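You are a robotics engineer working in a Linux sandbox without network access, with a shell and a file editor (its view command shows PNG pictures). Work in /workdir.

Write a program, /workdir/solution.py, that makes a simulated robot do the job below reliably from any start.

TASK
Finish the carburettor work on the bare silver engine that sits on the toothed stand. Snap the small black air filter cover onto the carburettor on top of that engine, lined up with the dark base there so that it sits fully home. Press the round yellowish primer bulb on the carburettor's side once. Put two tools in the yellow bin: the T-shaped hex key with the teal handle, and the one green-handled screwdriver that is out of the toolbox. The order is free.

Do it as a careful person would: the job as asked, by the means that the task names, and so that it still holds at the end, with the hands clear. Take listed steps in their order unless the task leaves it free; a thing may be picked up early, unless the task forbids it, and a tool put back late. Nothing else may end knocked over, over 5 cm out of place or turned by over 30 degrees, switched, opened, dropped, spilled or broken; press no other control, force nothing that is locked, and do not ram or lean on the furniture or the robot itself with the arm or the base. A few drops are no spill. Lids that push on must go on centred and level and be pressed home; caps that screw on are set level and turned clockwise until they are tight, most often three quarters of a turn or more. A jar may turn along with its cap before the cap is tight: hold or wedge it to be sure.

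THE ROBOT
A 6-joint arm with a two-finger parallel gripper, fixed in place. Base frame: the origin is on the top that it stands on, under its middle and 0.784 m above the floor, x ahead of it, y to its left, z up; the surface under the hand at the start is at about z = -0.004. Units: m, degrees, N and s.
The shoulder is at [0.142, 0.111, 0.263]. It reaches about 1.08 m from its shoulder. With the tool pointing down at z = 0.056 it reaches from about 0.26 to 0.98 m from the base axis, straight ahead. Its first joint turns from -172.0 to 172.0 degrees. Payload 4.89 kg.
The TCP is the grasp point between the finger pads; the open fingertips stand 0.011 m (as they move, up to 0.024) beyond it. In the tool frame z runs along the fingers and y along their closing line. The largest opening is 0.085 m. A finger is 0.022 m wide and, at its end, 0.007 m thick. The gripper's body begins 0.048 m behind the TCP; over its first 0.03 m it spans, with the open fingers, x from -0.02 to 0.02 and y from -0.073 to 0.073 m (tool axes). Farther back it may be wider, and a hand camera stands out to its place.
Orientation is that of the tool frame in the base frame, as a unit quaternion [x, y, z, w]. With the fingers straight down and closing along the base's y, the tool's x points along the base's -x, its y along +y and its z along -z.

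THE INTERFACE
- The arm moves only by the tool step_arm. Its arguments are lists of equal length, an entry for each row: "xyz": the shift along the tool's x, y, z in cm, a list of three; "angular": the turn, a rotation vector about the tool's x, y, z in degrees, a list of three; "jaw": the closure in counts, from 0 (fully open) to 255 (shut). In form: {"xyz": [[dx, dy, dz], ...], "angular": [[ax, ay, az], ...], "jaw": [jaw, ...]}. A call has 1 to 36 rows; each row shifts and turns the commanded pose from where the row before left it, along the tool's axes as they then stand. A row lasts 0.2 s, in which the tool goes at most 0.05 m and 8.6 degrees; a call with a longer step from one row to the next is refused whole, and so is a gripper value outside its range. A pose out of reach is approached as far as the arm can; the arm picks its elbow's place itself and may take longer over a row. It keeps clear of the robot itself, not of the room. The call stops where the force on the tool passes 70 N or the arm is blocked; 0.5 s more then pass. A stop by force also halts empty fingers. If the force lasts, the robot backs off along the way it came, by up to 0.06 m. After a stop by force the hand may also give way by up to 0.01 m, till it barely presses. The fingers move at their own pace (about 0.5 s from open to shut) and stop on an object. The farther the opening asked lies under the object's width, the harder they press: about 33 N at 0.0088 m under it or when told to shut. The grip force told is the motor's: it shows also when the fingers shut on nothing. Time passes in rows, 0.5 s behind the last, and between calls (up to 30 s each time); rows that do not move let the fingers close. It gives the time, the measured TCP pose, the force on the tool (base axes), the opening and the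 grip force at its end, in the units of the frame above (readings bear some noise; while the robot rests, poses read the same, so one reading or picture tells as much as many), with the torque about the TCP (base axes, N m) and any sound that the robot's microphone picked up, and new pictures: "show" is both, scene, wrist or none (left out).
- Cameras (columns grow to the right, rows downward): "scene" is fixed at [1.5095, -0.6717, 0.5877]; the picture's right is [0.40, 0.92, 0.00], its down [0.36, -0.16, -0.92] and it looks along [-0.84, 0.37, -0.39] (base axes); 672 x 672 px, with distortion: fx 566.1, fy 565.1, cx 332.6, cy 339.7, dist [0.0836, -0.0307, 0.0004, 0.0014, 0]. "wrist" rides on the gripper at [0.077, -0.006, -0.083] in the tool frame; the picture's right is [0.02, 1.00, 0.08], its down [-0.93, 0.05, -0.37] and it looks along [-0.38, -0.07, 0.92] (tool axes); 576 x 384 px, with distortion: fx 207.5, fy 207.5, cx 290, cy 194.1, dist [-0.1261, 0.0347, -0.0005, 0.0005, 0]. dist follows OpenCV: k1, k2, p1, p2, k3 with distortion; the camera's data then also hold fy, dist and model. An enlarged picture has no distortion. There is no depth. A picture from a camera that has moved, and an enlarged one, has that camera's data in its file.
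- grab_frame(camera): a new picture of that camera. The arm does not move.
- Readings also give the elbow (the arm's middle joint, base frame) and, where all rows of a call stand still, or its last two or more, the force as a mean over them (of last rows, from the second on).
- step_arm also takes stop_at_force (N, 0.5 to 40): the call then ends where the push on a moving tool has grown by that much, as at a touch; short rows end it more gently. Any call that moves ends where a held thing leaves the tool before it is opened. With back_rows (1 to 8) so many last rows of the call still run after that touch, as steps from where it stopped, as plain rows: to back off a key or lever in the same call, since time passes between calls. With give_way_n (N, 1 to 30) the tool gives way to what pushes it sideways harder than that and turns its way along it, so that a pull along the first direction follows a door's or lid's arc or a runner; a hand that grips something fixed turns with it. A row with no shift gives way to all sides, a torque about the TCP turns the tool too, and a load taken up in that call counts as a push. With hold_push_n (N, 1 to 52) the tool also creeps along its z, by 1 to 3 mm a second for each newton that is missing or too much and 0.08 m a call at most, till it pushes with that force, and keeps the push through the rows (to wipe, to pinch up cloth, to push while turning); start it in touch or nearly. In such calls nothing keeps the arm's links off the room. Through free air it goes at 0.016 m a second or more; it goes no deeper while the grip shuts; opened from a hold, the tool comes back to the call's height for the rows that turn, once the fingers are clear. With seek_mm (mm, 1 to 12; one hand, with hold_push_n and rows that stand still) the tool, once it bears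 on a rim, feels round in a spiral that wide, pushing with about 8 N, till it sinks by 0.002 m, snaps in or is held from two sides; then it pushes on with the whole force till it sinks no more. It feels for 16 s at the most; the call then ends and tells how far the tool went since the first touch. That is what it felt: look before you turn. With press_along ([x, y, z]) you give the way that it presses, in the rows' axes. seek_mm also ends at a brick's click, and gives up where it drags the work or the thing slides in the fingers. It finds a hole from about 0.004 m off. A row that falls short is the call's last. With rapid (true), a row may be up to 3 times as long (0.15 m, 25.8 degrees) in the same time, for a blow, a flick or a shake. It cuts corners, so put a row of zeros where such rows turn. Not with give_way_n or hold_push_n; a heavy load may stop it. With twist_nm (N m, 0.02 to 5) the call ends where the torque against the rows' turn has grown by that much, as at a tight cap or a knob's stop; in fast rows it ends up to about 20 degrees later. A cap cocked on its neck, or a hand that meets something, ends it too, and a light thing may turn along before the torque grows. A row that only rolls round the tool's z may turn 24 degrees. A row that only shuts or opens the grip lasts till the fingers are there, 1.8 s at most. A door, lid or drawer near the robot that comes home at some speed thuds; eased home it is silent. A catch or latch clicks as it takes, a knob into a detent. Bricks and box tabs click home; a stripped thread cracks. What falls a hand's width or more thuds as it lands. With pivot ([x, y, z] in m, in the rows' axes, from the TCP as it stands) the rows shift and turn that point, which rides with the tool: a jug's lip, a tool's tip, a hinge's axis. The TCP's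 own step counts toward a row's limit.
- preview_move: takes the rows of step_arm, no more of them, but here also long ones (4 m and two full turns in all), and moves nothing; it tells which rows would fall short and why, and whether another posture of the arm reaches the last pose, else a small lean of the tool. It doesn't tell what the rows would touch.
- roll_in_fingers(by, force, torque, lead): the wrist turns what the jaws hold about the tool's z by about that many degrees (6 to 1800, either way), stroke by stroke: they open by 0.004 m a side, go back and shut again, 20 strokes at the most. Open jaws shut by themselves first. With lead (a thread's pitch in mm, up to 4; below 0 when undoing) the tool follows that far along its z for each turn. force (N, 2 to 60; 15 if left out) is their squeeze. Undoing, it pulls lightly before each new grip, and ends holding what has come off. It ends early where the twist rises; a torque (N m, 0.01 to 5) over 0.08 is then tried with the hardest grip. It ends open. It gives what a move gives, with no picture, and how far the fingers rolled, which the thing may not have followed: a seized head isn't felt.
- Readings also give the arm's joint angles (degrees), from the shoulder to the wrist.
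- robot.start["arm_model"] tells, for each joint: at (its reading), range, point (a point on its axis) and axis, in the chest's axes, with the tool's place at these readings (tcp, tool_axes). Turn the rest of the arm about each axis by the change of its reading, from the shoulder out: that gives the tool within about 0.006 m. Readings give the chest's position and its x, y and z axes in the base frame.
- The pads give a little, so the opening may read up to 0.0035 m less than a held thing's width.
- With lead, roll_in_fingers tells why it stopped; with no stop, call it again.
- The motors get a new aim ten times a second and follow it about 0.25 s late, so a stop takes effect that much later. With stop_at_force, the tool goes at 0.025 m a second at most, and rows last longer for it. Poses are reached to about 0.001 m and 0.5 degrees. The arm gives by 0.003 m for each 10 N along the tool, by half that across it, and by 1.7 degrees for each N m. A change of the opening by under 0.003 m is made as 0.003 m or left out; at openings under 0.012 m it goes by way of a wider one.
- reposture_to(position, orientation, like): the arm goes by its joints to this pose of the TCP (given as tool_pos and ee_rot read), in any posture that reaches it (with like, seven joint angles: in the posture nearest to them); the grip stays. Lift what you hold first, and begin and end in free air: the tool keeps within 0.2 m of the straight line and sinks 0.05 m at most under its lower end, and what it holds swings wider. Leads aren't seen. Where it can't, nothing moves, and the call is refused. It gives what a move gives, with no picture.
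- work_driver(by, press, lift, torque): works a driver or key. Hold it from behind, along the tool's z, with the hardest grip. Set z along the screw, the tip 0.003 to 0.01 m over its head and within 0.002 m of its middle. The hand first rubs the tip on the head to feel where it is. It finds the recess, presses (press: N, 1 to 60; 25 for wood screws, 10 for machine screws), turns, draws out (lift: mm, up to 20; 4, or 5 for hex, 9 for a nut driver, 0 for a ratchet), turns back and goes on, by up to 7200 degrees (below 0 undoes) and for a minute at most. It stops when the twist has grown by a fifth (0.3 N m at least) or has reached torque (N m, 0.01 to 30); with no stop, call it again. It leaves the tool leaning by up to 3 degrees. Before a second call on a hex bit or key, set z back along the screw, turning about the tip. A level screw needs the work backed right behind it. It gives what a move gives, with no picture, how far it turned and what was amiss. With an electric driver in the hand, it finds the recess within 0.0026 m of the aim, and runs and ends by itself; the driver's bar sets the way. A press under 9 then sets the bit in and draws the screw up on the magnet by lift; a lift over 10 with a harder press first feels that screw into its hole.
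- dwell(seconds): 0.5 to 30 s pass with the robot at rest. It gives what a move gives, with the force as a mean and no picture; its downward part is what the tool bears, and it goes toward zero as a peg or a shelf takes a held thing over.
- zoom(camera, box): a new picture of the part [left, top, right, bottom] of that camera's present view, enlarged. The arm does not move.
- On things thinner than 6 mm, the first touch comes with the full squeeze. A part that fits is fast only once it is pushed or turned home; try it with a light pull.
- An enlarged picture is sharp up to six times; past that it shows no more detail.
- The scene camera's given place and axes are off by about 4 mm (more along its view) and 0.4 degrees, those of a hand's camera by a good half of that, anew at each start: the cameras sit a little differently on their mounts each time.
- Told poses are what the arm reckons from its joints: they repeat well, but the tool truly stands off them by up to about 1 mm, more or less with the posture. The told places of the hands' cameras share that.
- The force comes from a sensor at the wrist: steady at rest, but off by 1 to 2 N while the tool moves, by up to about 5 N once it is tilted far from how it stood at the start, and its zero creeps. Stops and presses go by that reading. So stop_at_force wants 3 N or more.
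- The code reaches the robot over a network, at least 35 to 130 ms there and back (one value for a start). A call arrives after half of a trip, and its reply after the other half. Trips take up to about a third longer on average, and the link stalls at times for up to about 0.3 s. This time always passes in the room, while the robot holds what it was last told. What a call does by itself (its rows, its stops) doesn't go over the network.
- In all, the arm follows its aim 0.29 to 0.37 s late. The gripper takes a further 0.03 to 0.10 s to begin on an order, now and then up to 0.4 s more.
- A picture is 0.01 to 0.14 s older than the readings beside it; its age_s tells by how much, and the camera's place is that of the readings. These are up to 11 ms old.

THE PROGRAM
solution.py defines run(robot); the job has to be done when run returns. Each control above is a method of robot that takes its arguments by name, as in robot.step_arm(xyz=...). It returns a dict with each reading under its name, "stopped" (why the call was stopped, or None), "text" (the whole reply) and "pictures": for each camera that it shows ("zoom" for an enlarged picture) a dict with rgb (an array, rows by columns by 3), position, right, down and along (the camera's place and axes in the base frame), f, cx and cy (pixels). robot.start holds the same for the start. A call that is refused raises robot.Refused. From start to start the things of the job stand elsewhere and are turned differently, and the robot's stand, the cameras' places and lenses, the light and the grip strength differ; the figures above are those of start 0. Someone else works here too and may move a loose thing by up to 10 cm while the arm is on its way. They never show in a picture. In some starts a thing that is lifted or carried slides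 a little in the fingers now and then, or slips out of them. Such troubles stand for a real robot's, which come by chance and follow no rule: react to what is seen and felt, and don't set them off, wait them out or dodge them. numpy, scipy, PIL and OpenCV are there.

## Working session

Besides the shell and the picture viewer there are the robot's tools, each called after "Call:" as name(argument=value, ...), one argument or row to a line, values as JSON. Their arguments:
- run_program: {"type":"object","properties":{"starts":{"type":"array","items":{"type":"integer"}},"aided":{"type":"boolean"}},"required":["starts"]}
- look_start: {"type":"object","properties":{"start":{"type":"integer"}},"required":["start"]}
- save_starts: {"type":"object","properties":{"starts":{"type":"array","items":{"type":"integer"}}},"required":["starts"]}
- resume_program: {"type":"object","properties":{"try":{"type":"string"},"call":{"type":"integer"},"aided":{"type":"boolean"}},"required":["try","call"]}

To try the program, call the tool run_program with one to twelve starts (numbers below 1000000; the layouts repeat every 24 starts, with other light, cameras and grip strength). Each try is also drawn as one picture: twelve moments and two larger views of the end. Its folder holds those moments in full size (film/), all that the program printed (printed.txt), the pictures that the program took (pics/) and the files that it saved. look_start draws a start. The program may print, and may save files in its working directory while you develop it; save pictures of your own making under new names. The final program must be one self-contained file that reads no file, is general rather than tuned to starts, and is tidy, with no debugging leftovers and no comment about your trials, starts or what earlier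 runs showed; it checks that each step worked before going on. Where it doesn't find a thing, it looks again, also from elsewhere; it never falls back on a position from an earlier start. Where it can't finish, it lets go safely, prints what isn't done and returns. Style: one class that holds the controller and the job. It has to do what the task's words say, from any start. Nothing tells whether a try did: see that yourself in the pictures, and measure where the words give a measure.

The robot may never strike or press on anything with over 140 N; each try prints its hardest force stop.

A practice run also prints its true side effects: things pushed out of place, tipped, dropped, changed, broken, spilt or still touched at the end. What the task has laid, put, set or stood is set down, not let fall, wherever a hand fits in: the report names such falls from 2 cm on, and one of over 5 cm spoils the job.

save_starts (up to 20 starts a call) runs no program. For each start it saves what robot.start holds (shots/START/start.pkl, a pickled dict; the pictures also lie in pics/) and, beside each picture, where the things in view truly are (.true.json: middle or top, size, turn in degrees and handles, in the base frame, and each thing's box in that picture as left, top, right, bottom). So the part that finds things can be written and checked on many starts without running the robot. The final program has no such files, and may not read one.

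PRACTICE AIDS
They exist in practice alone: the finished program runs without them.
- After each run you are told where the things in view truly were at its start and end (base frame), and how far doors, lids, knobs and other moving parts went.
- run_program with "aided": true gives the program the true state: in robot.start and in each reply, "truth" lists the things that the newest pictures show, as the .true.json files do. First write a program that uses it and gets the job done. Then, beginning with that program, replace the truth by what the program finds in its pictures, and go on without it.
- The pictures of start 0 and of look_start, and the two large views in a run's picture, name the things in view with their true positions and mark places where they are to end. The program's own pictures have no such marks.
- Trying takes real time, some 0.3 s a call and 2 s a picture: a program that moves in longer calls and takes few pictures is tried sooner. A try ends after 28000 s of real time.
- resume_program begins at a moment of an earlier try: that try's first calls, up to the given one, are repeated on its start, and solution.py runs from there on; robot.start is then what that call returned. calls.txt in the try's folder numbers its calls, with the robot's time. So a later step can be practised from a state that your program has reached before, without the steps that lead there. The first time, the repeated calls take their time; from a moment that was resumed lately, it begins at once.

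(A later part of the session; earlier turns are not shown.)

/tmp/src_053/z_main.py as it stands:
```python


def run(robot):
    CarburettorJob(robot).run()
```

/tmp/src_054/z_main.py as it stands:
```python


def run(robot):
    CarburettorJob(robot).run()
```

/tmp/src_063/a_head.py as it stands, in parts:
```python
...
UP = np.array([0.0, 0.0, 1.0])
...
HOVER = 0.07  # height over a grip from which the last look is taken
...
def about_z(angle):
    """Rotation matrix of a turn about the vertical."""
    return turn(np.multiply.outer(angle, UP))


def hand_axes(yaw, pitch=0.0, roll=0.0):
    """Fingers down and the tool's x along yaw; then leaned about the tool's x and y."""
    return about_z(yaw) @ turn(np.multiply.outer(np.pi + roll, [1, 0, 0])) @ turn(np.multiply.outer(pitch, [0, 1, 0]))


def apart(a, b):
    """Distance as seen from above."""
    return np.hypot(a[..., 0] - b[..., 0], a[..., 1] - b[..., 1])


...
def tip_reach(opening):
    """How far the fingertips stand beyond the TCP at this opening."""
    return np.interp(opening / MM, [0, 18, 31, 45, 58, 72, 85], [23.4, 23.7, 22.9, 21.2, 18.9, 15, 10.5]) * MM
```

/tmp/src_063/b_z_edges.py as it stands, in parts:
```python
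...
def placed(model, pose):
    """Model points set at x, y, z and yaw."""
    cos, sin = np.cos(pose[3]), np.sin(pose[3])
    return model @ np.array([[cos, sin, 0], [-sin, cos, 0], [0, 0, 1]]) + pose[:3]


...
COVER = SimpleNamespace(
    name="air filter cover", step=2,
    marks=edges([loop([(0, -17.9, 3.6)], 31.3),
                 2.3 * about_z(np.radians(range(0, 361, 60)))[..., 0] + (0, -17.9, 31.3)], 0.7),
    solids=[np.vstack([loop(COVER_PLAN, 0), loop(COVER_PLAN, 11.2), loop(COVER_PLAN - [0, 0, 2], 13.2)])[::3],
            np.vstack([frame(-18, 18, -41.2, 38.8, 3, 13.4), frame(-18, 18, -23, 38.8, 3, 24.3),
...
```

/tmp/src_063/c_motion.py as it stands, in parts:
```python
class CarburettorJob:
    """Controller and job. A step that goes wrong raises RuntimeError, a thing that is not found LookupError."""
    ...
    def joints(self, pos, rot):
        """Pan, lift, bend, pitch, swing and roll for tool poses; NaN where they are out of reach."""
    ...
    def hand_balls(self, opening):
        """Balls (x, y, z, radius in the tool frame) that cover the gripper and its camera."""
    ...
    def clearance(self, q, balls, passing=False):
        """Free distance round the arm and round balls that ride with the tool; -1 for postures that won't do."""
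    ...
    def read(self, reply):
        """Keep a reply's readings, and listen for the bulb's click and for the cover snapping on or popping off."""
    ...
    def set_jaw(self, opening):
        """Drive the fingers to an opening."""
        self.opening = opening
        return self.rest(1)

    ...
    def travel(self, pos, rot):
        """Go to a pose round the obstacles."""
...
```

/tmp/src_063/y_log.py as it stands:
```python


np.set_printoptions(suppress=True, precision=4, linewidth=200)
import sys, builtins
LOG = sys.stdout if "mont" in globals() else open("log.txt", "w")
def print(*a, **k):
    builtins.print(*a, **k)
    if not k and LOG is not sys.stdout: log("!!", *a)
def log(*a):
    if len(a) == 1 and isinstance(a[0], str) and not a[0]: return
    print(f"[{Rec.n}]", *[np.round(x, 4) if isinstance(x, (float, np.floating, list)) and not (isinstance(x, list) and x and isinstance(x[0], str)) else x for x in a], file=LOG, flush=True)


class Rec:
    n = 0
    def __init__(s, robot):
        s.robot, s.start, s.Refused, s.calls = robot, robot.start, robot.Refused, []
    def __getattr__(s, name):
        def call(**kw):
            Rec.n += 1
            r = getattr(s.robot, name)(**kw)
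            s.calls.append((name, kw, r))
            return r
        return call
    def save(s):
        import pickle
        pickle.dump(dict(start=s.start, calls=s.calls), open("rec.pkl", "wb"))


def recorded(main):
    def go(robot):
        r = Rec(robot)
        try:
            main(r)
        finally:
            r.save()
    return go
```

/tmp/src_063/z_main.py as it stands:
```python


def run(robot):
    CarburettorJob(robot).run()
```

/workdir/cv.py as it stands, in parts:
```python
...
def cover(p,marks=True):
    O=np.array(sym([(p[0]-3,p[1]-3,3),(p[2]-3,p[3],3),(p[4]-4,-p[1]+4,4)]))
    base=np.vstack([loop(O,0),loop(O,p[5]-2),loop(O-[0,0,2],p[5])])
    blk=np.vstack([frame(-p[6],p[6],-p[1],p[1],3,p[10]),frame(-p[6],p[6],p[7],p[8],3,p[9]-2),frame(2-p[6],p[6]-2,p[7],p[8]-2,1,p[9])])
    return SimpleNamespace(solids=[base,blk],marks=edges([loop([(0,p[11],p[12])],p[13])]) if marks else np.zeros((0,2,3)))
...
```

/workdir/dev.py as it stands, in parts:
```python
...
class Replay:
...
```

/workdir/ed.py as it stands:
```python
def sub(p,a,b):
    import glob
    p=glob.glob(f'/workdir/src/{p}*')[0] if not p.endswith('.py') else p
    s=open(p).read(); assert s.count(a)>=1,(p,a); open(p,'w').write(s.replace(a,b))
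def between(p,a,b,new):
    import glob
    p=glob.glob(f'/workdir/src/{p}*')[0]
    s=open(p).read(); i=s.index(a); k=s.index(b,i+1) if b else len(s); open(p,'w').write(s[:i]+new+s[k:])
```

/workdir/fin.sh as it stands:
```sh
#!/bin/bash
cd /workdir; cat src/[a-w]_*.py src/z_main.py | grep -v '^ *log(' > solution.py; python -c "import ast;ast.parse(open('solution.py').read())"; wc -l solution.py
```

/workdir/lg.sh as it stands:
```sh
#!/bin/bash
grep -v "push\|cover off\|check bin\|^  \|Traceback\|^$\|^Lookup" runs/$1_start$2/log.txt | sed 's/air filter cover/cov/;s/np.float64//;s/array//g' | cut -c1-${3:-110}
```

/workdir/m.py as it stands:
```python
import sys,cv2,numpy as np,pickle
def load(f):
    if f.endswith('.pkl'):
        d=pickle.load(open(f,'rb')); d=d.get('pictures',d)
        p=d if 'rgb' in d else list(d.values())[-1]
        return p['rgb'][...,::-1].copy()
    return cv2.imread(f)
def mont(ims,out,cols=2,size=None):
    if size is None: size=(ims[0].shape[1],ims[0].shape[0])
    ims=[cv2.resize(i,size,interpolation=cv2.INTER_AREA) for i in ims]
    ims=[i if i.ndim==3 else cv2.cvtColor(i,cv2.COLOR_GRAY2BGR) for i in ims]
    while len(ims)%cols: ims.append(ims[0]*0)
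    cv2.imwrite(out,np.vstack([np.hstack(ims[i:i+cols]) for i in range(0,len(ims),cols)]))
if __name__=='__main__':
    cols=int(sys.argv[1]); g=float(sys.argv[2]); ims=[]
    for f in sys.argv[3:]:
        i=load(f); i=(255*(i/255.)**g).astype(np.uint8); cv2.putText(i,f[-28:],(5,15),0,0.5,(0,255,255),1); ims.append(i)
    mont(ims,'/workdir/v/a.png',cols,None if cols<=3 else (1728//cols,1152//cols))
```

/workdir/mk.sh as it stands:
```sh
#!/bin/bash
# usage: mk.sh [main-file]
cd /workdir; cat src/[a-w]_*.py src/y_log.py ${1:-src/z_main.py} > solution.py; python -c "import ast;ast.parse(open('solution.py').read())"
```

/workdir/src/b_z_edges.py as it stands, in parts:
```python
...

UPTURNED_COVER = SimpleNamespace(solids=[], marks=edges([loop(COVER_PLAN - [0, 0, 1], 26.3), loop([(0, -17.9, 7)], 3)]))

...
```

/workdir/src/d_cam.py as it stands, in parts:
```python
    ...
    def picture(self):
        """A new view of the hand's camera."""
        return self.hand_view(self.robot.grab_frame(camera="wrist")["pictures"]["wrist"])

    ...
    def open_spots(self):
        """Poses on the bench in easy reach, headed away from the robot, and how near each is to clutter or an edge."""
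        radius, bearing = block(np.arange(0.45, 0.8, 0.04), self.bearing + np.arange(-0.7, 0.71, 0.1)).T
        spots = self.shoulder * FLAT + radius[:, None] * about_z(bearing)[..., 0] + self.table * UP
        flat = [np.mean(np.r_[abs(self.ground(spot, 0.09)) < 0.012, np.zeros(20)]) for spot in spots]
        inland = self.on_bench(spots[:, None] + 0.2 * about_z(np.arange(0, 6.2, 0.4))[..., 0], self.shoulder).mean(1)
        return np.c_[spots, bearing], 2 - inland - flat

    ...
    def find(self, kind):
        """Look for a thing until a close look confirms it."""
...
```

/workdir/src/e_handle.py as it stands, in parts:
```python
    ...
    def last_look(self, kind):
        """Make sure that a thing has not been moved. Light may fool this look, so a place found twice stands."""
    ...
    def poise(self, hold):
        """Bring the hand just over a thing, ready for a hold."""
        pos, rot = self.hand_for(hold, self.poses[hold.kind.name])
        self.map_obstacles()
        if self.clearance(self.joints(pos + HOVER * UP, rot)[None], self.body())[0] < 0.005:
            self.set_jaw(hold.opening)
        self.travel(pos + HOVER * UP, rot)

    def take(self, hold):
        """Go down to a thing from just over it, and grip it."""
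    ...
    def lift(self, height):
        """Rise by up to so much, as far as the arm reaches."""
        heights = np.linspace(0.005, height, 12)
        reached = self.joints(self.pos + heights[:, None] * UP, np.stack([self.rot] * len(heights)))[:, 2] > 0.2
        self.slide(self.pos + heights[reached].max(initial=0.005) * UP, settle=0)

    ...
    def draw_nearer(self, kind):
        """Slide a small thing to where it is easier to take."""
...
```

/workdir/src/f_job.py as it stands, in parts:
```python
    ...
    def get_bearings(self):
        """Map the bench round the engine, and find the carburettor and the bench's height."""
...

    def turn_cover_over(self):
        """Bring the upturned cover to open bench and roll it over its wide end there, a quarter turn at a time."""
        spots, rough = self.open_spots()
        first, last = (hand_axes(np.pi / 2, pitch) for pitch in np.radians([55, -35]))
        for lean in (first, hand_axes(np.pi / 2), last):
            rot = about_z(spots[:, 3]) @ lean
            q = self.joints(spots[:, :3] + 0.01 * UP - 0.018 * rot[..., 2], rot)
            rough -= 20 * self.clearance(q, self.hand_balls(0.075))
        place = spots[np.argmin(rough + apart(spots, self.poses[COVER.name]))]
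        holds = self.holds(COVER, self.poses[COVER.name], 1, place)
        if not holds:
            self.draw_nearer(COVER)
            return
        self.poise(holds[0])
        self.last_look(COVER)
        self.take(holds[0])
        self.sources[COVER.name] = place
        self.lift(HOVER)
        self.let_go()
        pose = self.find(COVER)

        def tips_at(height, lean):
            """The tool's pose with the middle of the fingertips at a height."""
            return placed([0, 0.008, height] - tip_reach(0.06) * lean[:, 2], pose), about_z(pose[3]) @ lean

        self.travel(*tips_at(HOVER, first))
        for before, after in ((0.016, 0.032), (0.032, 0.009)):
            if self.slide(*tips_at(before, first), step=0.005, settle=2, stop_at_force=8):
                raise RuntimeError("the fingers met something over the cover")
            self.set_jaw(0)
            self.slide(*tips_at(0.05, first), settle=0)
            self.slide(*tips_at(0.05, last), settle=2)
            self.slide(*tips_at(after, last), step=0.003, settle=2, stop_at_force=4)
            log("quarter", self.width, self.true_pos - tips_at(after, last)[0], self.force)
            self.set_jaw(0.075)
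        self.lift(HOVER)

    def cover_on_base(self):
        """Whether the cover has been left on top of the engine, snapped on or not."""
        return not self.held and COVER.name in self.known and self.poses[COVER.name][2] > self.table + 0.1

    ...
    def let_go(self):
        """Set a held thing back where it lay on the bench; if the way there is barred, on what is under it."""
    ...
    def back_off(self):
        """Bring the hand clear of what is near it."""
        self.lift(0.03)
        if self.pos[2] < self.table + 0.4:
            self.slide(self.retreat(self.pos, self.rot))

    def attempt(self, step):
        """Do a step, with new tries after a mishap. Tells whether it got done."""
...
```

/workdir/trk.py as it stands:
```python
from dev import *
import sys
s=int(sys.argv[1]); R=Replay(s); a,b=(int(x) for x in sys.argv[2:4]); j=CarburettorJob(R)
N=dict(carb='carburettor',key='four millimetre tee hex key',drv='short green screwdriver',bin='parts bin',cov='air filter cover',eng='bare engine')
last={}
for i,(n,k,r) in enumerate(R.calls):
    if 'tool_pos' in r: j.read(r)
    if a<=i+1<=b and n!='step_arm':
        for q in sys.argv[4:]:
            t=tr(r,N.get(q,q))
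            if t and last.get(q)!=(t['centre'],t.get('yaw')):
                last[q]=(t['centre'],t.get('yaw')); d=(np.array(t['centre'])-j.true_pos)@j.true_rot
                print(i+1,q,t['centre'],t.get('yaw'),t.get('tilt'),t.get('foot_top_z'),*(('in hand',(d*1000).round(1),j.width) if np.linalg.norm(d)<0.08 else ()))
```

```bash
cd /workdir && ./fin.sh; for s in 1042 341 338 339; do echo $s; ./lg.sh 075 $s | sed -n '/now upturned/,$p' | grep -v plan; done; python chk.py 075
```

```text
1669 solution.py
1042
[87] now upturned
[90] base [ 0.4178 -0.6042  0.2867  4.1638] 1.3708
[95] cov [ 0.0218 -0.7693 -0.0014  1.5114] 0.9905 1.3547
[95] far verdict True
[97] cov [ 0.0201 -0.7678 -0.0014  1.4733] 0.7052 1.355
[99] cov [ 0.0237 -0.768  -0.0014  1.4709] 0.5856 1.3572
[107] gripped cov 0.0628 [-0.3   0.12  0.5 ] 29.2 [-0.0002 -0.0002  0.0001]
[116] put down cov [-0.0002  0.0006  0.0002] [0.24 2.12 6.27]
[125] cov [-0.0686 -0.7631 -0.0014  4.5148] 0.8378 1.1279
[131] quarter 0.0609 [-0.0008  0.0004  0.0021] [-0.24 -0.54  1.1 ]
[137] quarter 0.0596 [-0.0005  0.0004  0.0012] [-0.67 -0.91  0.58]
[145] cov [-0.0525 -0.7598 -0.0014  1.4307] 1.3214 1.1517
[147] cov [-0.0501 -0.7596 -0.0014  1.4312] 1.1163 0.9997
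[153] gripped cov 0.0619 [-0.13 -0.18  0.43] 28.4 [-0.0002  0.0005  0.0007]
341
[90] now upturned
[93] base [ 0.6882 -0.2132  0.2795  4.7855] 1.187
[98] cov [ 0.5241 -0.6458 -0.0087  0.3654] 0.3954 0.4806
[98] cov [ 0.5852 -0.5199 -0.0087  3.6424] 0.2545 0.2982
[98] cov [ 0.5661 -0.6162 -0.0087  3.6429] 0.2054 0.3084
[103] cov [ 0.4455 -0.6924 -0.0087  0.3049] 0.3548 0.4104
[103] cov [ 0.5258 -0.5447 -0.0087  0.2037] 0.3524 0.4523
[103] cov [ 0.5702 -0.693  -0.0087  0.537 ] 0.3576 0.3624
[117] cov [ 0.2887 -0.4593 -0.0087  1.6605] 0.322 0.3713
[117] cov [ 0.2121 -0.4127 -0.0087  0.3334] 0.3678 0.4782
[117] cov [ 0.3153 -0.444  -0.0087  1.2398] 0.3839 0.5524
[120] cov [ 0.7426 -0.4786 -0.0087  1.7757] 0.5101 0.3753
[120] cov [ 0.6956 -0.5316 -0.0087  4.7495] 0.3798 0.3493
[120] cov [ 0.702  -0.4805 -0.0087  1.7884] 0.2148 0.317
[125] cov [ 0.5288 -0.3133 -0.0087  4.7009] 0.3425 0.3636
[125] cov [ 0.4966 -0.3433 -0.0087  0.1632] 0.2168 0.5866
[125] cov [ 0.5861 -0.3032 -0.0087  1.8462] 0.4204 0.3083
[139] cov [ 0.6365 -0.4862 -0.0087  3.5072] 0.3126 0.4527
[139] cov [ 0.5141 -0.5453 -0.0087  0.5201] 0.4117 0.4005
[139] cov [ 0.6134 -0.654  -0.0087  4.6525] 0.2131 0.2926
[145] cov [ 0.2186 -0.3952 -0.0087  5.2779] 0.4091 0.3865
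[145] cov [ 0.2026 -0.49   -0.0087  6.2551] 0.4636 0.5238
[145] cov [ 0.2862 -0.4206 -0.0087  5.0517] 0.3334 0.3837
[150] cov [ 0.5756 -0.3873 -0.0087  0.795 ] 0.3223 0.3967
[150] cov [ 0.6043 -0.3076 -0.0087  2.2623] 0.3223 0.3891
[150] cov [ 0.5718 -0.29   -0.0087  2.577 ] 0.1913 0.2482
[164] cov [ 0.6419 -0.6265 -0.0087  0.0741] 0.3782 0.6596
[164] cov [ 0.5735 -0.7103 -0.0087  0.4698] 0.4028 0.452
[164] cov [ 0.6421 -0.6984 -0.0087  1.765 ] 0.4492 0.5164
[169] cov [ 0.7199  0.088  -0.0087  4.9026] 0.4698 0.5621
[169] cov [ 0.7251  0.1472 -0.0087  1.8288] 0.3139 0.5001
[169] cov [ 0.6499  0.1292 -0.0087  2.2184] 0.2513 0.4209
[175] cov [ 0.605  -0.5097 -0.0087  0.4233] 0.3695 0.484
[175] cov [ 0.504  -0.6014 -0.0087  0.6402] 0.4927 0.4545
[175] cov [ 0.5803 -0.6167 -0.0087  3.9917] 0.2148 0.2757
[189] cov [ 0.2889 -0.4662 -0.0087  1.6916] 0.2526 0.4188
[189] cov [ 0.213  -0.4151 -0.0087  0.3575] 0.429 0.4313
[189] cov [ 0.3326 -0.4524 -0.0087  4.9542] 0.2409 0.3705
[194] cov [ 0.7209  0.0898 -0.0087  2.1371] 0.609 0.6295
[194] cov [ 0.6805  0.1429 -0.0087  3.6388] 0.389 0.4449
[194] cov [ 0.7872  0.1521 -0.0087  5.7705] 0.1384 0.1194
[199] cov [ 0.6234  0.1645 -0.0087  5.97  ] 0.3588 0.4846
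[199] cov [ 0.678   0.1349 -0.0087  3.625 ] 0.4224 0.5291
[199] cov [ 0.7265  0.0817 -0.0087  5.0538] 0.4492 0.5076
[199] !! Giving up for now: the cov is nowhere to be seen.
338
[91] now upturned
[94] base [ 0.5187 -0.1361  0.2885  1.0779] 1.5134
[99] cov [ 0.6711 -0.3922  0.0005  2.5681] 1.0827 1.369
[99] far verdict True
[101] cov [ 0.677  -0.3943  0.0005  2.5794] 0.4538 1.2622
[103] cov [ 0.6728 -0.3975  0.0005  2.5434] 0.7292 1.5479
[111] gripped cov 0.0632 [0.42 0.16 0.11] 31.8 [ 0.0001  0.0003 -0.0004]
[120] put down cov [ 0.0003  0.     -0.0006] [-1.41  0.16  5.16]
[129] cov [ 0.815  -0.1414  0.0005  6.1027] 1.1774 1.445
[135] quarter 0.0612 [-0.0001 -0.0001  0.0017] [2.11 0.63 3.75]
[141] quarter 0.0596 [0.     0.0003 0.0001] [2.39 0.42 0.54]
[149] cov [ 0.8203 -0.1249  0.0005  2.955 ] 1.2765 1.1337
[151] cov [ 0.8209 -0.1249  0.0005  2.9603] 1.1944 0.8965
[159] gripped cov 0.0624 [ 0.91 -0.15 -0.07] 31.8 [-0.0004 -0.0008  0.0002]
[164] put down cov [0.0006 0.0003 0.0049] [-1.18  0.76  6.86]
[173] cov [ 0.8211 -0.1247  0.0005  2.9595] 1.2504 1.1391
[175] cov [ 0.8215 -0.1243  0.0005  2.96  ] 1.232 0.8926
[183] gripped cov 0.0624 [0.64 0.14 0.26] 31.7 [-0.0006  0.0002 -0.0002]
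[185] !! Trying again: the cov slipped out of the fingers.
[190] base [ 0.5185 -0.1362  0.2885  1.0797] 1.5205
[191] askew [ 0.5295 -0.1928  0.295   2.115 ] [-29.8045 -38.2444   0.    ] 0.522
[196] cov [ 0.859  -0.1583  0.0005  2.3251] 1.0989 1.4122
[198] cov [ 0.857  -0.1568  0.0005  2.3116] 0.7603 1.4485
[206] gripped cov 0.0632 [ 0.65  0.25 -0.04] 31.4 [-0.0008 -0.0001 -0.0002]
[215] put down cov [ 0.0002  0.0003 -0.0002] [-1.33  0.03  6.72]
[224] cov [0.8235 0.0815 0.0005 0.106 ] 1.1744 1.4274
[230] quarter 0.0608 [0.0006 0.0003 0.0017] [1.31 1.22 3.17]
[236] quarter 0.0584 [0.0006 0.0003 0.0012] [1.49 1.94 2.9 ]
[244] cov [0.8241 0.097  0.0005 3.2507] 1.3047 1.1914
[246] cov [0.8244 0.0973 0.0005 3.2485] 1.1702 0.8873
[252] gripped cov 0.0624 [0.48 0.31 0.03] 31.9 [0.     0.0002 0.0004]
[269] cov [ 0.5183 -0.1361  0.2905  4.2231] [0.8997 0.8992]
339
[98] now upturned
[101] base [ 0.7854 -0.2973  0.2803  4.8189] 1.5311
[102] askew [ 0.7872 -0.2992  0.2723  1.7   ] [19.346  20.6159  0.    ] 0.6192
[107] cov [ 0.7835 -0.1326 -0.0079  5.7935] 0.8254 1.2586
[107] far verdict True
[110] cov [ 0.7881 -0.1359 -0.0079  5.7934] 0.5515 1.7042
[112] cov [ 0.7877 -0.1363 -0.0079  5.7926] 0.5482 1.698
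[119] gripped cov 0.0631 [-0.34 -0.58  0.54] 44.3 [-0.      0.0002  0.0001]
[128] put down cov [ 0.0001 -0.001  -0.0001] [-0.99 -0.31  7.89]
[137] cov [ 0.6045 -0.1668 -0.0079  5.9956] 0.6721 1.1981
[143] quarter 0.0 [-0.0001 -0.0003  0.0001] [0.14 0.22 0.55]
[149] quarter 0.0607 [ 0.0006 -0.0003  0.0138] [ 1.3 -0.3  0.6]
[157] cov [ 0.5921 -0.1916 -0.0079  4.5492] 0.3564 0.4738
[157] cov [ 0.6884 -0.2245 -0.0079  2.6476] 0.2445 0.3085
[157] cov [ 0.5854 -0.1052 -0.0079  5.065 ] 0.2375 0.2829
[160] cov [ 0.7579 -0.2447 -0.0079  0.7202] 0.1955 0.3818
[160] cov [ 0.8362 -0.3406 -0.0079  0.0199] 0.3382 0.4328
[160] cov [ 0.8259 -0.2517 -0.0079  3.3769] 0.4637 0.5224
[174] cov [ 0.7746  0.0457 -0.0079  3.519 ] 0.5604 0.5181
[174] cov [ 0.8038 -0.0161 -0.0079  2.085 ] 0.4894 0.5664
[174] cov [ 0.8354  0.0531 -0.0079  0.4482] 0.2554 0.368
[179] cov [ 0.363  -0.3442 -0.0079  2.4641] 0.3064 0.5135
[179] cov [ 0.3896 -0.286  -0.0079  5.7973] 0.3784 0.5225
[179] cov [ 0.3025 -0.3275 -0.0079  4.3836] 0.3179 0.365
[184] cov [ 0.7818  0.041  -0.0079  3.5136] 0.4143 0.5047
[184] cov [ 0.832  -0.0146 -0.0079  2.0396] 0.4806 0.5402
[184] cov [ 0.7591 -0.0183 -0.0079  0.5459] 0.2069 0.2572
[198] cov [ 0.5894 -0.1548 -0.0079  4.1258] 0.1893 0.2127
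[198] cov [ 0.6829 -0.2495 -0.0079  6.5715] 0.2839 0.3026
[198] cov [ 0.5228 -0.0744 -0.0079  5.3653] 0.2229 0.2825
[204] cov [ 0.7885 -0.3304 -0.0079  0.2525] 0.5535 0.53
[204] cov [ 0.8311 -0.2475 -0.0079  0.4214] 0.3188 0.5031
[204] cov [ 0.8189 -0.3339 -0.0079  2.8989] 0.1421 0.1883
[209] cov [ 0.7253 -0.3094 -0.0079  4.1117] 0.2566 0.3613
[209] cov [ 0.8213 -0.3102 -0.0079  5.6773] 0.3298 0.598
[209] cov [ 0.7311 -0.2447 -0.0079  3.1805] 0.2673 0.3869
[223] cov [ 0.4753  0.3053 -0.0079  5.5061] 0.3449 0.5321
[223] cov [ 0.4702  0.3757 -0.0079  5.9441] 0.2548 0.3452
[223] cov [ 0.4295  0.2784 -0.0079  2.4552] 0.2801 0.3451
[226] cov [ 1.2204 -0.6201 -0.0079  1.1071] 0.289 0.5281
[226] cov [ 1.2006 -0.679  -0.0079  5.9743] 0.3719 0.4442
[226] cov [ 1.2334 -0.5823 -0.0079  4.1596] 0.0178 0.3813
[231] cov [ 0.5923 -0.1915 -0.0079  4.5547] 0.3442 0.4568
[231] cov [ 0.686  -0.2301 -0.0079  2.652 ] 0.239 0.3061
[231] cov [ 0.5208 -0.0799 -0.0079  1.8358] 0.1648 0.1755
[243] cov [ 1.2106 -0.6188 -0.0079  1.2918] 0.3726 0.5157
[243] cov [ 1.2007 -0.6789 -0.0079  5.9769] 0.3649 0.4422
[243] cov [ 1.2325 -0.5753 -0.0079  3.9991] 0.0155 0.3821
[246] cov [ 1.2273 -0.6243 -0.0079  1.1922] 0.2828 0.5224
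[246] cov [ 1.2005 -0.6809 -0.0079  6.0082] 0.324 0.4517
[246] cov [ 1.2395 -0.5809 -0.0079  3.9916] 0.0768 0.3531
[249] cov [ 1.2185 -0.6215 -0.0079  1.3581] 0.3423 0.311
[249] cov [ 1.1998 -0.6796 -0.0079  5.942 ] 0.3599 0.4759
[249] cov [ 1.2545 -0.7395 -0.0079  2.5233] 0.2782 0.3542
[249] !! Giving up for now: the cov is nowhere to be seen.
075_start338 280 {'key': [226, 610, 8], 'drv': [234, 212, 8]} 185:thud 277:snap | F22 ['89:stopped in row 13: the force', '135:stopped in row 9: the force ', '185:stopped in row 7: the held t', '236:stopped in row 16: the force']
      [185] !! Trying again: the air filter cover slipped out of the fingers.
075_start339 252 {'key': [-178, -614, 9], 'drv': [-92, -286, 8]}  | F9 ['71:stopped in row 4: the held t', '142:stopped in row 11: the held ', '149:stopped in row 12: the force']
      [71] !! Trying again: the air filter cover slipped out of the fingers.
      [81] !! Trying again: the air filter cover seems to have been moved.
      raise LookupError(f"the {kind.name} is nowhere to be seen")
      LookupError: the air filter cover is nowhere to be seen
      [249] !! Giving up for now: the air filter cover is nowhere to be seen.
075_start341 202 {'key': [-231, 405, 9], 'drv': [-241, -19, 8]} 185:thud | F8 ['82:stopped in row 3: the force ', '87:stopped in row 17: the held ', '88:stopped in row 14: the force']
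      raise LookupError(f"the {kind.name} is nowhere to be seen")
      LookupError: the air filter cover is nowhere to be seen
      [199] !! Giving up for now: the air filter cover is nowhere to be seen.
075_start1042 169 {'key': [173, -540, 9], 'drv': [111, 34, 9]} 164:snap | F22 ['64:stopped in row 15: the force', '79:stopped in row 9: the force ', '85:stopped in row 15: the force']
```

```bash
cd /workdir && python trk.py 341 60 210 cov; python trk.py 339 60 260 cov; python - <<'EOF'
exec(open('dev.py').read())
ims=[]
for s,ns in ((339,(137,157)),(341,(76,93,98))):
    R=Replay(s,'075')
    for n in ns:
        p=R.calls[n-1][2]['pictures']
        if p: ims.append(cv2.resize(list(p.values())[0]['rgb'],(400,400))[...,::-1])
    for n in (range(138,152) if s==339 else [*range(77,92),185]):
        r=R.calls[n-1][2]
        if 'tool_pos' in r: print(s,n,r['tool_pos'],r['width'],r['contact_force'],r.get('heard'),(r['stopped'] or '')[:70])
mont(ims,'v/a.png',3)
EOF
```

```text
73 cov [0.581, -0.566, 0.004] -48.0 0 [-0.009, 0.018]
93 cov [0.676, -0.252, 0.331] 30.0 153 [0.302, 0.359] in hand [ 8.5 11.7  8.4] 0.0861
95 cov [0.58, -0.581, 0.192] 10.0 153 [0.163, 0.22] in hand [ 8.2 11.1  8.6] 0.0861
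97 cov [0.609, -0.616, 0.191] 10.0 153 [0.162, 0.22] in hand [ 8.7 11.8  8.7] 0.0861
100 cov [0.498, -0.626, 0.191] 10.0 153 [0.163, 0.22] in hand [ 8.3 11.2  9.2] 0.0861
102 cov [0.526, -0.661, 0.191] 10.0 153 [0.163, 0.22] in hand [ 8.3 10.8  9.2] 0.0861
106 cov [0.488, -0.592, 0.47] 96.0 161 [0.446, 0.494] in hand [ 8.2 12.1  8.5] 0.0861
108 cov [0.526, -0.567, 0.469] 97.0 161 [0.445, 0.493] in hand [ 8.1 11.9  8.9] 0.0861
110 cov [0.32, -0.354, 0.469] 95.0 153 [0.44, 0.497] in hand [ 8.4 11.4  8.4] 0.0861
112 cov [0.357, -0.329, 0.468] 95.0 153 [0.44, 0.497] in hand [ 8.7 11.4  9.1] 0.0861
114 cov [0.317, -0.428, 0.183] 125.0 155 [0.15, 0.216] in hand [ 8.3 12.1  8.5] 0.0861
116 cov [0.333, -0.387, 0.174] 125.0 155 [0.14, 0.207] in hand [ 8.2 11.6  8.5] 0.0861
119 cov [0.765, -0.562, 0.192] -91.0 153 [0.163, 0.221] in hand [ 8.2 12.   9.1] 0.0861
122 cov [0.565, -0.362, 0.19] -91.0 153 [0.161, 0.219] in hand [ 7.9 11.2  9.1] 0.0861
124 cov [0.605, -0.341, 0.19] -91.0 153 [0.161, 0.219] in hand [ 8.3 11.   9.2] 0.0861
128 cov [0.726, -0.297, 0.47] 126.0 161 [0.446, 0.493] in hand [ 8.8 11.6  8.6] 0.0861
130 cov [0.746, -0.257, 0.47] 126.0 162 [0.446, 0.493] in hand [ 8.1 11.9  8.5] 0.0861
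132 cov [0.461, -0.175, 0.469] 125.0 154 [0.44, 0.497] in hand [ 8.5 11.3  8.4] 0.0861
134 cov [0.481, -0.135, 0.469] 125.0 154 [0.44, 0.497] in hand [ 8.7 11.1  8.1] 0.0861
136 cov [0.581, -0.55, 0.191] -171.0 153 [0.162, 0.22] in hand [ 7.9 11.8  8.7] 0.0861
138 cov [0.553, -0.515, 0.191] -171.0 153 [0.162, 0.219] in hand [ 8.2 11.5  8.5] 0.0861
139 cov [0.553, -0.515, 0.19] -171.0 153 [0.162, 0.219] in hand [ 8.2 11.5  9.5] 0.0861
142 cov [0.236, -0.404, 0.171] -73.0 130 [0.135, 0.208] in hand [ 7.4 11.4  9.1] 0.0861
144 cov [0.267, -0.372, 0.165] -73.0 130 [0.128, 0.201] in hand [ 8.2 11.4  8.7] 0.0861
147 cov [0.59, -0.378, 0.191] 49.0 154 [0.162, 0.219] in hand [ 8.7 11.   8.8] 0.0861
149 cov [0.635, -0.387, 0.191] 49.0 154 [0.162, 0.219] in hand [ 8.2 11.7  8.5] 0.0861
153 cov [0.135, -0.73, 0.469] 66.0 161 [0.445, 0.493] in hand [ 8.6 12.1  9.1] 0.0861
155 cov [0.179, -0.727, 0.469] 66.0 161 [0.445, 0.493] in hand [ 8.2 11.3  8.7] 0.0861
157 cov [0.108, -0.44, 0.468] 64.0 154 [0.44, 0.497] in hand [ 8.3 11.6  9.4] 0.0861
159 cov [0.153, -0.437, 0.469] 64.0 154 [0.44, 0.497] in hand [ 8.1 11.5  8.7] 0.0861
161 cov [0.573, -0.669, 0.192] 169.0 154 [0.164, 0.221] in hand [ 8.4 11.4  9.3] 0.0861
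163 cov [0.558, -0.626, 0.192] 169.0 154 [0.163, 0.22] in hand [ 8.3 11.9  8.9] 0.0861
166 cov [0.715, 0.092, 0.189] -71.0 153 [0.161, 0.218] in hand [ 7.9 11.9  9.4] 0.0861
168 cov [0.686, 0.058, 0.189] -71.0 153 [0.161, 0.218] in hand [ 8.3 11.6  9.1] 0.0861
172 cov [0.587, -0.581, 0.192] 29.0 153 [0.164, 0.22] in hand [ 8.7 11.5  8.9] 0.0861
174 cov [0.625, -0.604, 0.192] 29.0 153 [0.163, 0.22] in hand [ 8.3 11.6  9. ] 0.0861
178 cov [0.785, 0.078, 0.468] 155.0 162 [0.445, 0.492] in hand [ 8.6 12.   9.8] 0.0861
180 cov [0.782, 0.123, 0.468] 156.0 162 [0.444, 0.491] in hand [ 8.2 12.   9. ] 0.0861
182 cov [0.495, 0.05, 0.468] 154.0 154 [0.44, 0.497] in hand [ 8.1 11.3  9.9] 0.0861
184 cov [0.491, 0.096, 0.468] 154.0 154 [0.439, 0.496] in hand [ 9.  12.1  8.7] 0.0861
60 cov [0.799, -0.097, 0.005] -44.0 0 [-0.009, 0.018]
75 cov [0.873, -0.167, 0.005] 110.0 180 [-0.009, 0.018]
101 cov [0.787, -0.136, 0.005] 153.0 180 [-0.009, 0.018]
134 cov [0.605, -0.165, 0.005] 163.0 180 [-0.009, 0.018]
154 cov [0.601, -0.181, 0.032] 164.0 99 [-0.011, 0.074]
339 138 [0.6036, -0.172, 0.0726] 0.0851 [-0.5, 0.1, -0.4] None 
339 139 [0.6038, -0.1718, 0.0189] 0.0851 [-0.4, 0.3, 0.1] None 
339 140 [0.6038, -0.1719, 0.019] 0.0612 [-0.8, 0.7, -0.2] None 
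339 141 [0.6038, -0.1719, 0.0528] 0.0612 [0.4, 0.2, -1.5] None 
339 142 [0.6082, -0.1566, 0.0558] 0.0 [0.2, -1.2, -0.5] None stopped in row 11: the held thing left the tool; the commanded pose is
339 143 [0.6112, -0.146, 0.0392] 0.0 [0.2, 0.3, 0.6] None 
339 144 [0.6114, -0.1459, 0.0391] 0.0757 [0.0, 0.1, 0.0] None 
339 145 [0.6041, -0.1701, 0.0345] 0.0757 [-0.2, -0.3, -1.2] None 
339 146 [0.604, -0.1702, 0.0347] 0.0607 [-0.2, -0.4, -0.8] None 
339 147 [0.6041, -0.1702, 0.0526] 0.0607 [-1.0, 0.0, -1.6] None 
339 148 [0.6114, -0.1457, 0.0576] 0.0607 [0.3, 0.2, -0.5] None 
339 149 [0.6119, -0.146, 0.0299] 0.0607 [1.3, -0.3, 0.6] None stopped in row 12: the force on the tool changed by as much as was ask
339 150 [0.6111, -0.1453, 0.0299] 0.0752 [0.6, -0.2, 0.3] None 
339 151 [0.6112, -0.1455, 0.0998] 0.0752 [0.0, 0.0, -0.3] None 
341 77 [0.5767, -0.5718, 0.0711] 0.0851 [0.6, -2.2, -0.2] None 
341 78 [0.5767, -0.5717, 0.0174] 0.0851 [0.7, -2.6, 0.5] None 
341 79 [0.5766, -0.5719, 0.0176] 0.056 [-0.6, -1.3, 4.4] None 
341 80 [0.5765, -0.5715, 0.0513] 0.056 [0.8, -2.7, -0.7] None 
341 81 [0.5953, -0.5551, 0.0554] 0.0528 [0.1, 1.9, 0.2] None 
341 82 [0.5954, -0.5551, 0.0554] 0.0528 [0.3, 1.4, 1.2] None stopped in row 3: the force on the tool changed by as much as was aske
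341 83 [0.5954, -0.5551, 0.0553] 0.0755 [-0.2, 1.9, 0.0] None 
341 84 [0.5764, -0.5713, 0.0338] 0.0755 [0.7, -2.2, -0.3] None 
341 85 [0.5763, -0.5714, 0.0339] 0.0627 [0.9, -2.4, -0.3] None 
341 86 [0.5764, -0.5709, 0.0514] 0.0627 [0.7, -2.5, -0.8] None 
341 87 [0.5955, -0.5544, 0.056] 0.0 [0.7, 2.1, 0.4] None stopped in row 17: the held thing left the tool; the commanded pose is
341 88 [0.5957, -0.5546, 0.0207] 0.0 [0.0, 1.4, 1.5] None stopped in row 14: the force on the tool changed by as much as was ask
341 89 [0.5958, -0.5537, 0.0223] 0.0832 [0.4, 1.1, 4.0] None 
341 90 [0.5952, -0.5539, 0.091] 0.0744 [0.3, 2.0, -0.4] None 
341 91 [0.6616, -0.2534, 0.3395] 0.0744 [0.4, 0.4, 0.0] None 
341 185 [0.3219, -0.4415, 0.1942] 0.0851 [0.2, 1.4, 0.4] thud 
```

View /workdir/v/a.png

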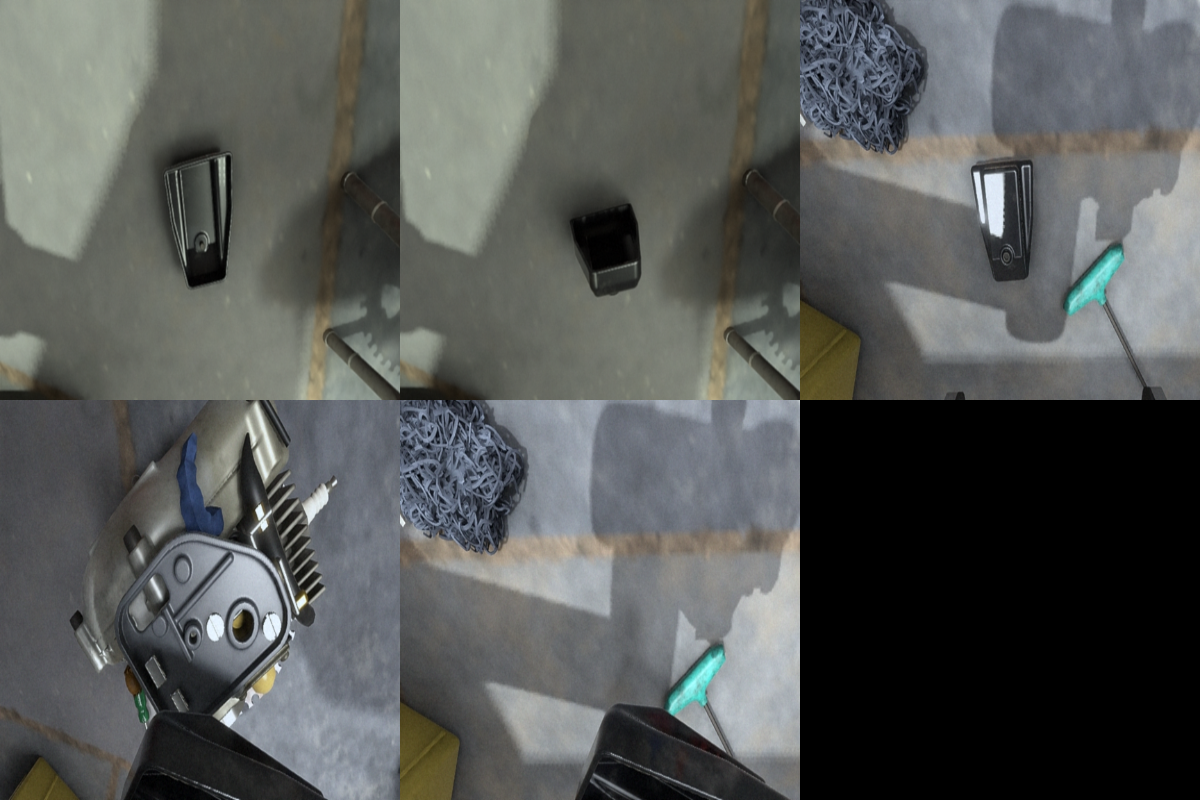

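```bash
cd /workdir && python - <<'EOF'
from ed import *
between('f_job','    def turn_cover_over(self):','    def cover_on_base(self):','''    def turn_cover_over(self):
        """Bring the upturned cover to open bench, headed so that the hand can roll it there."""
        spots, rough = self.open_spots()
        for lean in ROLLING:
            rot = about_z(spots[:, 3]) @ lean
            q = self.joints(spots[:, :3] + 0.01 * UP - 0.018 * rot[..., 2], rot)
            rough -= 20 * self.clearance(q, self.hand_balls(0.075))
        place = spots[np.argmin(rough + apart(spots, self.poses[COVER.name]))]
        holds = self.holds(COVER, self.poses[COVER.name], 1, place)
        if not holds:
            self.draw_nearer(COVER)
            return
        self.poise(holds[0])
        self.last_look(COVER)
        self.take(holds[0])
        self.sources[COVER.name] = place
        self.lift(HOVER)
        self.let_go()
        self.roll_cover(self.find(COVER))

    def roll_cover(self, pose):
        """Roll the cover over its wide end in two quarter turns. Should it be left on end, a last pass tips it flat."""
        def tips_at(height, lean, along=0.008):
            """The tool's pose with the middle of the fingertips at a height, somewhere along the cover."""
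            return placed([0, along, height] - tip_reach(0.06) * lean[:, 2], pose), about_z(pose[3]) @ lean

        first, upright, last = ROLLING
        self.travel(*tips_at(HOVER, first))
        for before, after in ((0.016, 0.032), (0.032, 0.009)):
            if self.slide(*tips_at(before, first), step=0.005, settle=2, stop_at_force=8):
                break
            self.set_jaw(0)
            self.slide(*tips_at(0.05, first), settle=0)
            self.slide(*tips_at(0.05, last), settle=2)
            if self.width > 0.02:
                self.slide(*tips_at(after, last), step=0.003, settle=2, stop_at_force=4)
            log("quarter", self.width, self.true_pos - tips_at(after, last)[0], self.force)
            if self.width <= 0.02:
                break
            self.set_jaw(0.075)
        self.lift(0.1)
        self.set_jaw(0.02)
        self.slide(*tips_at(0.11, upright, -0.05))
        for along in (-0.05, 0.06):
            self.slide(*tips_at(0.06, upright, along), step=0.005, stop_at_force=5)
        self.lift(HOVER)

''')
sub('b_z','''UPTURNED_COVER = ''','''ROLLING = hand_axes(np.pi / 2, np.radians([55, 0, -35]))  # the hand's axes as it rolls the cover by a quarter turn
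UPTURNED_COVER = ''')
EOF
cat > x6.py <<'EOF'
@recorded
def run(robot):
    j = CarburettorJob(robot)
    j.get_bearings(); j.find(COVER); j.attempt(j.turn_cover_over)
    log("now upturned")
    slide, n = j.slide, []
    def cut(*a, **k):
        if k.get("stop_at_force") == 8:
            n.append(1)
            if len(n) == 2:
                log("left on end"); j.picture(); return "cut"
        return slide(*a, **k)
    j.slide = cut
    j.attempt(j.fit_cover); j.back_off(); j.picture()
EOF
./mk.sh x6.py; python -c "
exec(open('dev.py').read()); print(abs(ROLLING[0]-hand_axes(np.pi/2,np.radians(55))).max(),ROLLING.shape)"
```

```text
0.0 (3, 3, 3)
```

Call:
run_program(
  starts=[341,339,336,344],
  aided=true,
)

```text
start 341: the program ran to its end; ended at 366 s after 204 calls; force stops 0; side effects: none; picture: runs/076_start341/film.png
truly, at the start (base frame, m): carburettor middle [0.693, -0.217, 0.26], turned -85.0 degrees; primer bulb middle [0.708, -0.256, 0.257], slid to -0.0 (shut 0.0, open 0.006); four millimetre tee hex key middle [0.595, -0.734, 0.0], turned -103.0 degrees; parts bin middle [0.297, -0.375, 0.058], turned -170.0 degrees; short green screwdriver middle [0.531, -0.314, -0.001], turned -108.0 degrees; choke lever middle [0.655, -0.217, 0.269], turned to 0.0 degrees (shut 0.0, open 40.0); left carburettor screw middle [0.693, -0.217, 0.257], turned -85.0 degrees; intake block middle [0.706, -0.225, 0.232], turned -85.0 degrees; throttle lever middle [0.731, -0.232, 0.257], turned to -0.0 degrees (shut 0.0, open 60.0); starter cup middle [0.668, -0.219, 0.193], turned to 0.0 degrees (shut 0.0, open 360.0); bare engine middle [0.684, -0.216, 0.196], turned -85.0 degrees
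truly, at the end (base frame, m): carburettor middle [0.693, -0.217, 0.26], turned -85.0 degrees; primer bulb middle [0.708, -0.256, 0.257], slid to -0.0 (shut 0.0, open 0.006); four millimetre tee hex key middle [0.595, -0.734, 0.0], turned -103.0 degrees; parts bin middle [0.297, -0.375, 0.058], turned -170.0 degrees; short green screwdriver middle [0.531, -0.314, -0.001], turned -108.0 degrees; air filter cover middle [0.688, -0.213, 0.294], turned 95.0 degrees; choke lever middle [0.655, -0.217, 0.269], turned to 0.0 degrees (shut 0.0, open 40.0); throttle lever middle [0.731, -0.232, 0.257], turned to -0.0 degrees (shut 0.0, open 60.0); intake block middle [0.706, -0.225, 0.232], turned -85.0 degrees; starter cup middle [0.668, -0.219, 0.193], turned to -0.0 degrees (shut 0.0, open 360.0); bare engine middle [0.684, -0.216, 0.196], turned -85.0 degrees; stop switch wire middle [0.712, -0.119, 0.203]; spark plug middle [0.776, -0.226, 0.181], turned -85.0 degrees; sprocket engine stand middle [0.695, -0.227, 0.061], turned -50.0 degrees
truly, parts that move: primer bulb slides from 0 (shut) to 6 (open) mm: -0 at the start, -0 to -0 on the way, -0 at the end; choke lever turns from 0 (shut) to 40 (open) degrees: 0 at the start, 0 to 0 on the way, 0 at the end; throttle lever turns from 0 (shut) to 60 (open) degrees: -0 at the start, -0 to -0 on the way, -0 at the end; starter cup turns from 0 (shut) to 360 (open) degrees: 0 at the start, 0 to 0 on the way, -0 at the end
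Trying again: the air filter cover slipped out of the fingers.
Trying again: the air filter cover seems to have been moved.

start 339: the program ran to its end; ended at 329 s after 185 calls; force stops 0; side effects: none; picture: runs/076_start339/film.png
truly, at the start (base frame, m): carburettor middle [0.79, -0.302, 0.261], turned -84.0 degrees; primer bulb middle [0.807, -0.341, 0.257], slid to -0.0 (shut 0.0, open 0.006); four millimetre tee hex key middle [0.757, -0.713, 0.0], turned -72.0 degrees; parts bin middle [0.29, -0.275, 0.052], turned 63.0 degrees; short green screwdriver middle [0.503, -0.487, -0.001], turned 157.0 degrees; tin lid middle [0.558, 0.181, 0.086], turned -34.0 degrees; wire brush middle [0.585, 0.2, 0.072], turned 124.0 degrees; spark plug socket middle [0.602, 0.208, 0.072], turned 124.0 degrees; sealant tube middle [0.562, 0.208, 0.064], turned -48.0 degrees; glue tube middle [0.602, 0.162, 0.065], turned 145.0 degrees; teal screwdriver middle [0.599, 0.243, 0.069], turned 157.0 degrees; spark plug boot middle [0.795, 0.202, 0.152], turned -107.0 degrees; short tee spanner middle [0.624, 0.326, 0.081], turned 69.0 degrees; nine millimetre combination spanner middle [0.644, 0.242, 0.061], turned -126.0 degrees; red pliers middle [0.613, 0.324, 0.071], turned -104.0 degrees; red pliers handle middle [0.622, 0.311, 0.07], turned to 0.0 degrees (shut 0.0, open 32.0)
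truly, at the end (base frame, m): carburettor middle [0.791, -0.302, 0.261], turned -84.0 degrees; primer bulb middle [0.807, -0.341, 0.257], slid to -0.0 (shut 0.0, open 0.006); four millimetre tee hex key middle [0.757, -0.713, 0.0], turned -72.0 degrees; parts bin middle [0.29, -0.275, 0.052], turned 63.0 degrees; short green screwdriver middle [0.503, -0.488, -0.001], turned 159.0 degrees; air filter cover middle [0.786, -0.297, 0.295], turned 96.0 degrees; choke lever middle [0.753, -0.302, 0.27], turned to 0.0 degrees (shut 0.0, open 40.0); intake block middle [0.804, -0.309, 0.232], turned -84.0 degrees; starter cup middle [0.766, -0.305, 0.193], turned to -0.0 degrees (shut 0.0, open 360.0); bare engine middle [0.782, -0.301, 0.196], turned -84.0 degrees; stop switch wire middle [0.807, -0.203, 0.203]; sprocket engine stand middle [0.792, -0.311, 0.061], turned -49.0 degrees
truly, parts that move: primer bulb slides from 0 (shut) to 6 (open) mm: -0 at the start, -0 to -0 on the way, -0 at the end; red pliers handle turns from 0 (shut) to 32 (open) degrees: 0 at the start, 0 to 0 on the way, 0 at the end; choke lever turns from 0 (shut) to 40 (open) degrees: 0 at the start, 0 to 0 on the way, 0 at the end; throttle lever turns from 0 (shut) to 60 (open) degrees: -0 at the start, -0 to -0 on the way, -0 at the end; starter cup turns from 0 (shut) to 360 (open) degrees: 0 at the start, 0 to 0 on the way, -0 at the end

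start 336: the program ran to its end; ended at 311 s after 174 calls; force stops 0; side effects: none; picture: runs/076_start336/film.png
truly, at the start (base frame, m): carburettor middle [0.447, -0.259, 0.265], turned 48.0 degrees; primer bulb middle [0.465, -0.22, 0.262], slid to -0.0 (shut 0.0, open 0.006); four millimetre tee hex key middle [0.871, 0.029, 0.004], turned -132.0 degrees; parts bin middle [0.805, -0.599, 0.055], turned -68.0 degrees; short green screwdriver middle [0.485, -0.471, 0.004], turned -172.0 degrees; right carburettor screw middle [0.44, -0.23, 0.262], turned 48.0 degrees; throttle lever middle [0.432, -0.221, 0.262], turned to -0.0 degrees (shut 0.0, open 60.0); left carburettor screw middle [0.447, -0.259, 0.262], turned 48.0 degrees; choke lever middle [0.473, -0.286, 0.274], turned to 0.0 degrees (shut 0.0, open 40.0); intake block middle [0.444, -0.244, 0.237], turned 48.0 degrees; starter cup middle [0.466, -0.275, 0.197], turned to 0.0 degrees (shut 0.0, open 360.0); stop switch wire middle [0.363, -0.313, 0.207]; bare engine middle [0.452, -0.266, 0.201], turned 48.0 degrees; spark plug middle [0.396, -0.192, 0.185], turned 48.0 degrees; sprocket engine stand middle [0.453, -0.251, 0.066], turned 83.0 degrees
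truly, at the end (base frame, m): carburettor middle [0.447, -0.259, 0.265], turned 49.0 degrees; primer bulb middle [0.465, -0.221, 0.262], slid to -0.0 (shut 0.0, open 0.006); four millimetre tee hex key middle [0.872, 0.029, 0.004], turned -132.0 degrees; parts bin middle [0.805, -0.599, 0.055], turned -68.0 degrees; short green screwdriver middle [0.485, -0.471, 0.004], turned -172.0 degrees; air filter cover middle [0.448, -0.266, 0.299], turned -132.0 degrees; choke lever middle [0.473, -0.286, 0.274], turned to 0.0 degrees (shut 0.0, open 40.0); throttle lever middle [0.432, -0.221, 0.262], turned to -0.0 degrees (shut 0.0, open 60.0); intake block middle [0.444, -0.244, 0.237], turned 48.0 degrees; starter cup middle [0.466, -0.275, 0.197], turned to 0.0 degrees (shut 0.0, open 360.0); bare engine middle [0.452, -0.266, 0.201], turned 48.0 degrees; stop switch wire middle [0.363, -0.313, 0.207]; spark plug middle [0.396, -0.192, 0.185], turned 48.0 degrees; sprocket engine stand middle [0.453, -0.251, 0.066], turned 83.0 degrees
truly, parts that move: primer bulb slides from 0 (shut) to 6 (open) mm: -0 at the start, -0 to -0 on the way, -0 at the end; throttle lever turns from 0 (shut) to 60 (open) degrees: -0 at the start, -0 to -0 on the way, -0 at the end; choke lever turns from 0 (shut) to 40 (open) degrees: 0 at the start, 0 to 0 on the way, 0 at the end; starter cup turns from 0 (shut) to 360 (open) degrees: 0 at the start, 0 to 0 on the way, 0 at the end

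start 344: the program ran to its end; ended at 312 s after 184 calls; force stops 0; side effects: none; picture: runs/076_start344/film.png
truly, at the start (base frame, m): carburettor middle [0.647, -0.116, 0.261], turned -83.0 degrees; primer bulb middle [0.664, -0.155, 0.257], slid to -0.0 (shut 0.0, open 0.006); four millimetre tee hex key middle [0.69, -0.665, 0.0], turned 143.0 degrees; parts bin middle [0.28, -0.241, 0.059], turned -6.0 degrees; short green screwdriver middle [0.475, -0.441, 0.0], turned -12.0 degrees
truly, at the end (base frame, m): carburettor middle [0.646, -0.116, 0.261], turned -82.0 degrees; primer bulb middle [0.664, -0.154, 0.257], slid to -0.0 (shut 0.0, open 0.006); four millimetre tee hex key middle [0.69, -0.665, 0.0], turned 143.0 degrees; parts bin middle [0.28, -0.241, 0.059], turned -6.0 degrees; short green screwdriver middle [0.475, -0.441, 0.0], turned -12.0 degrees; air filter cover middle [0.641, -0.112, 0.295], turned 98.0 degrees; choke lever middle [0.609, -0.118, 0.27], turned to 0.0 degrees (shut 0.0, open 40.0); right carburettor screw middle [0.673, -0.13, 0.257], turned -83.0 degrees; throttle lever middle [0.685, -0.129, 0.257], turned to -0.0 degrees (shut 0.0, open 60.0); intake block middle [0.66, -0.123, 0.232], turned -83.0 degrees; starter cup middle [0.622, -0.119, 0.193], turned to -0.0 degrees (shut 0.0, open 360.0); bare engine middle [0.638, -0.115, 0.196], turned -83.0 degrees; stop switch wire middle [0.662, -0.017, 0.203]; spark plug middle [0.731, -0.121, 0.181], turned -83.0 degrees; sprocket engine stand middle [0.649, -0.126, 0.061], turned -48.0 degrees
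truly, parts that move: primer bulb slides from 0 (shut) to 6 (open) mm: -0 at the start, -0 to -0 on the way, -0 at the end; choke lever turns from 0 (shut) to 40 (open) degrees: 0 at the start, 0 to 0 on the way, 0 at the end; starter cup turns from 0 (shut) to 360 (open) degrees: 0 at the start, 0 to 0 on the way, -0 at the end; throttle lever turns from 0 (shut) to 60 (open) degrees: -0 at the start, -0 to -0 on the way, -0 at the end
Trying again: the fingers met something over the air filter cover.
Trying again: the fingers met something over the air filter cover.
Trying again: the air filter cover slipped out of the fingers.
Trying again: the air filter cover slipped out of the fingers.
```

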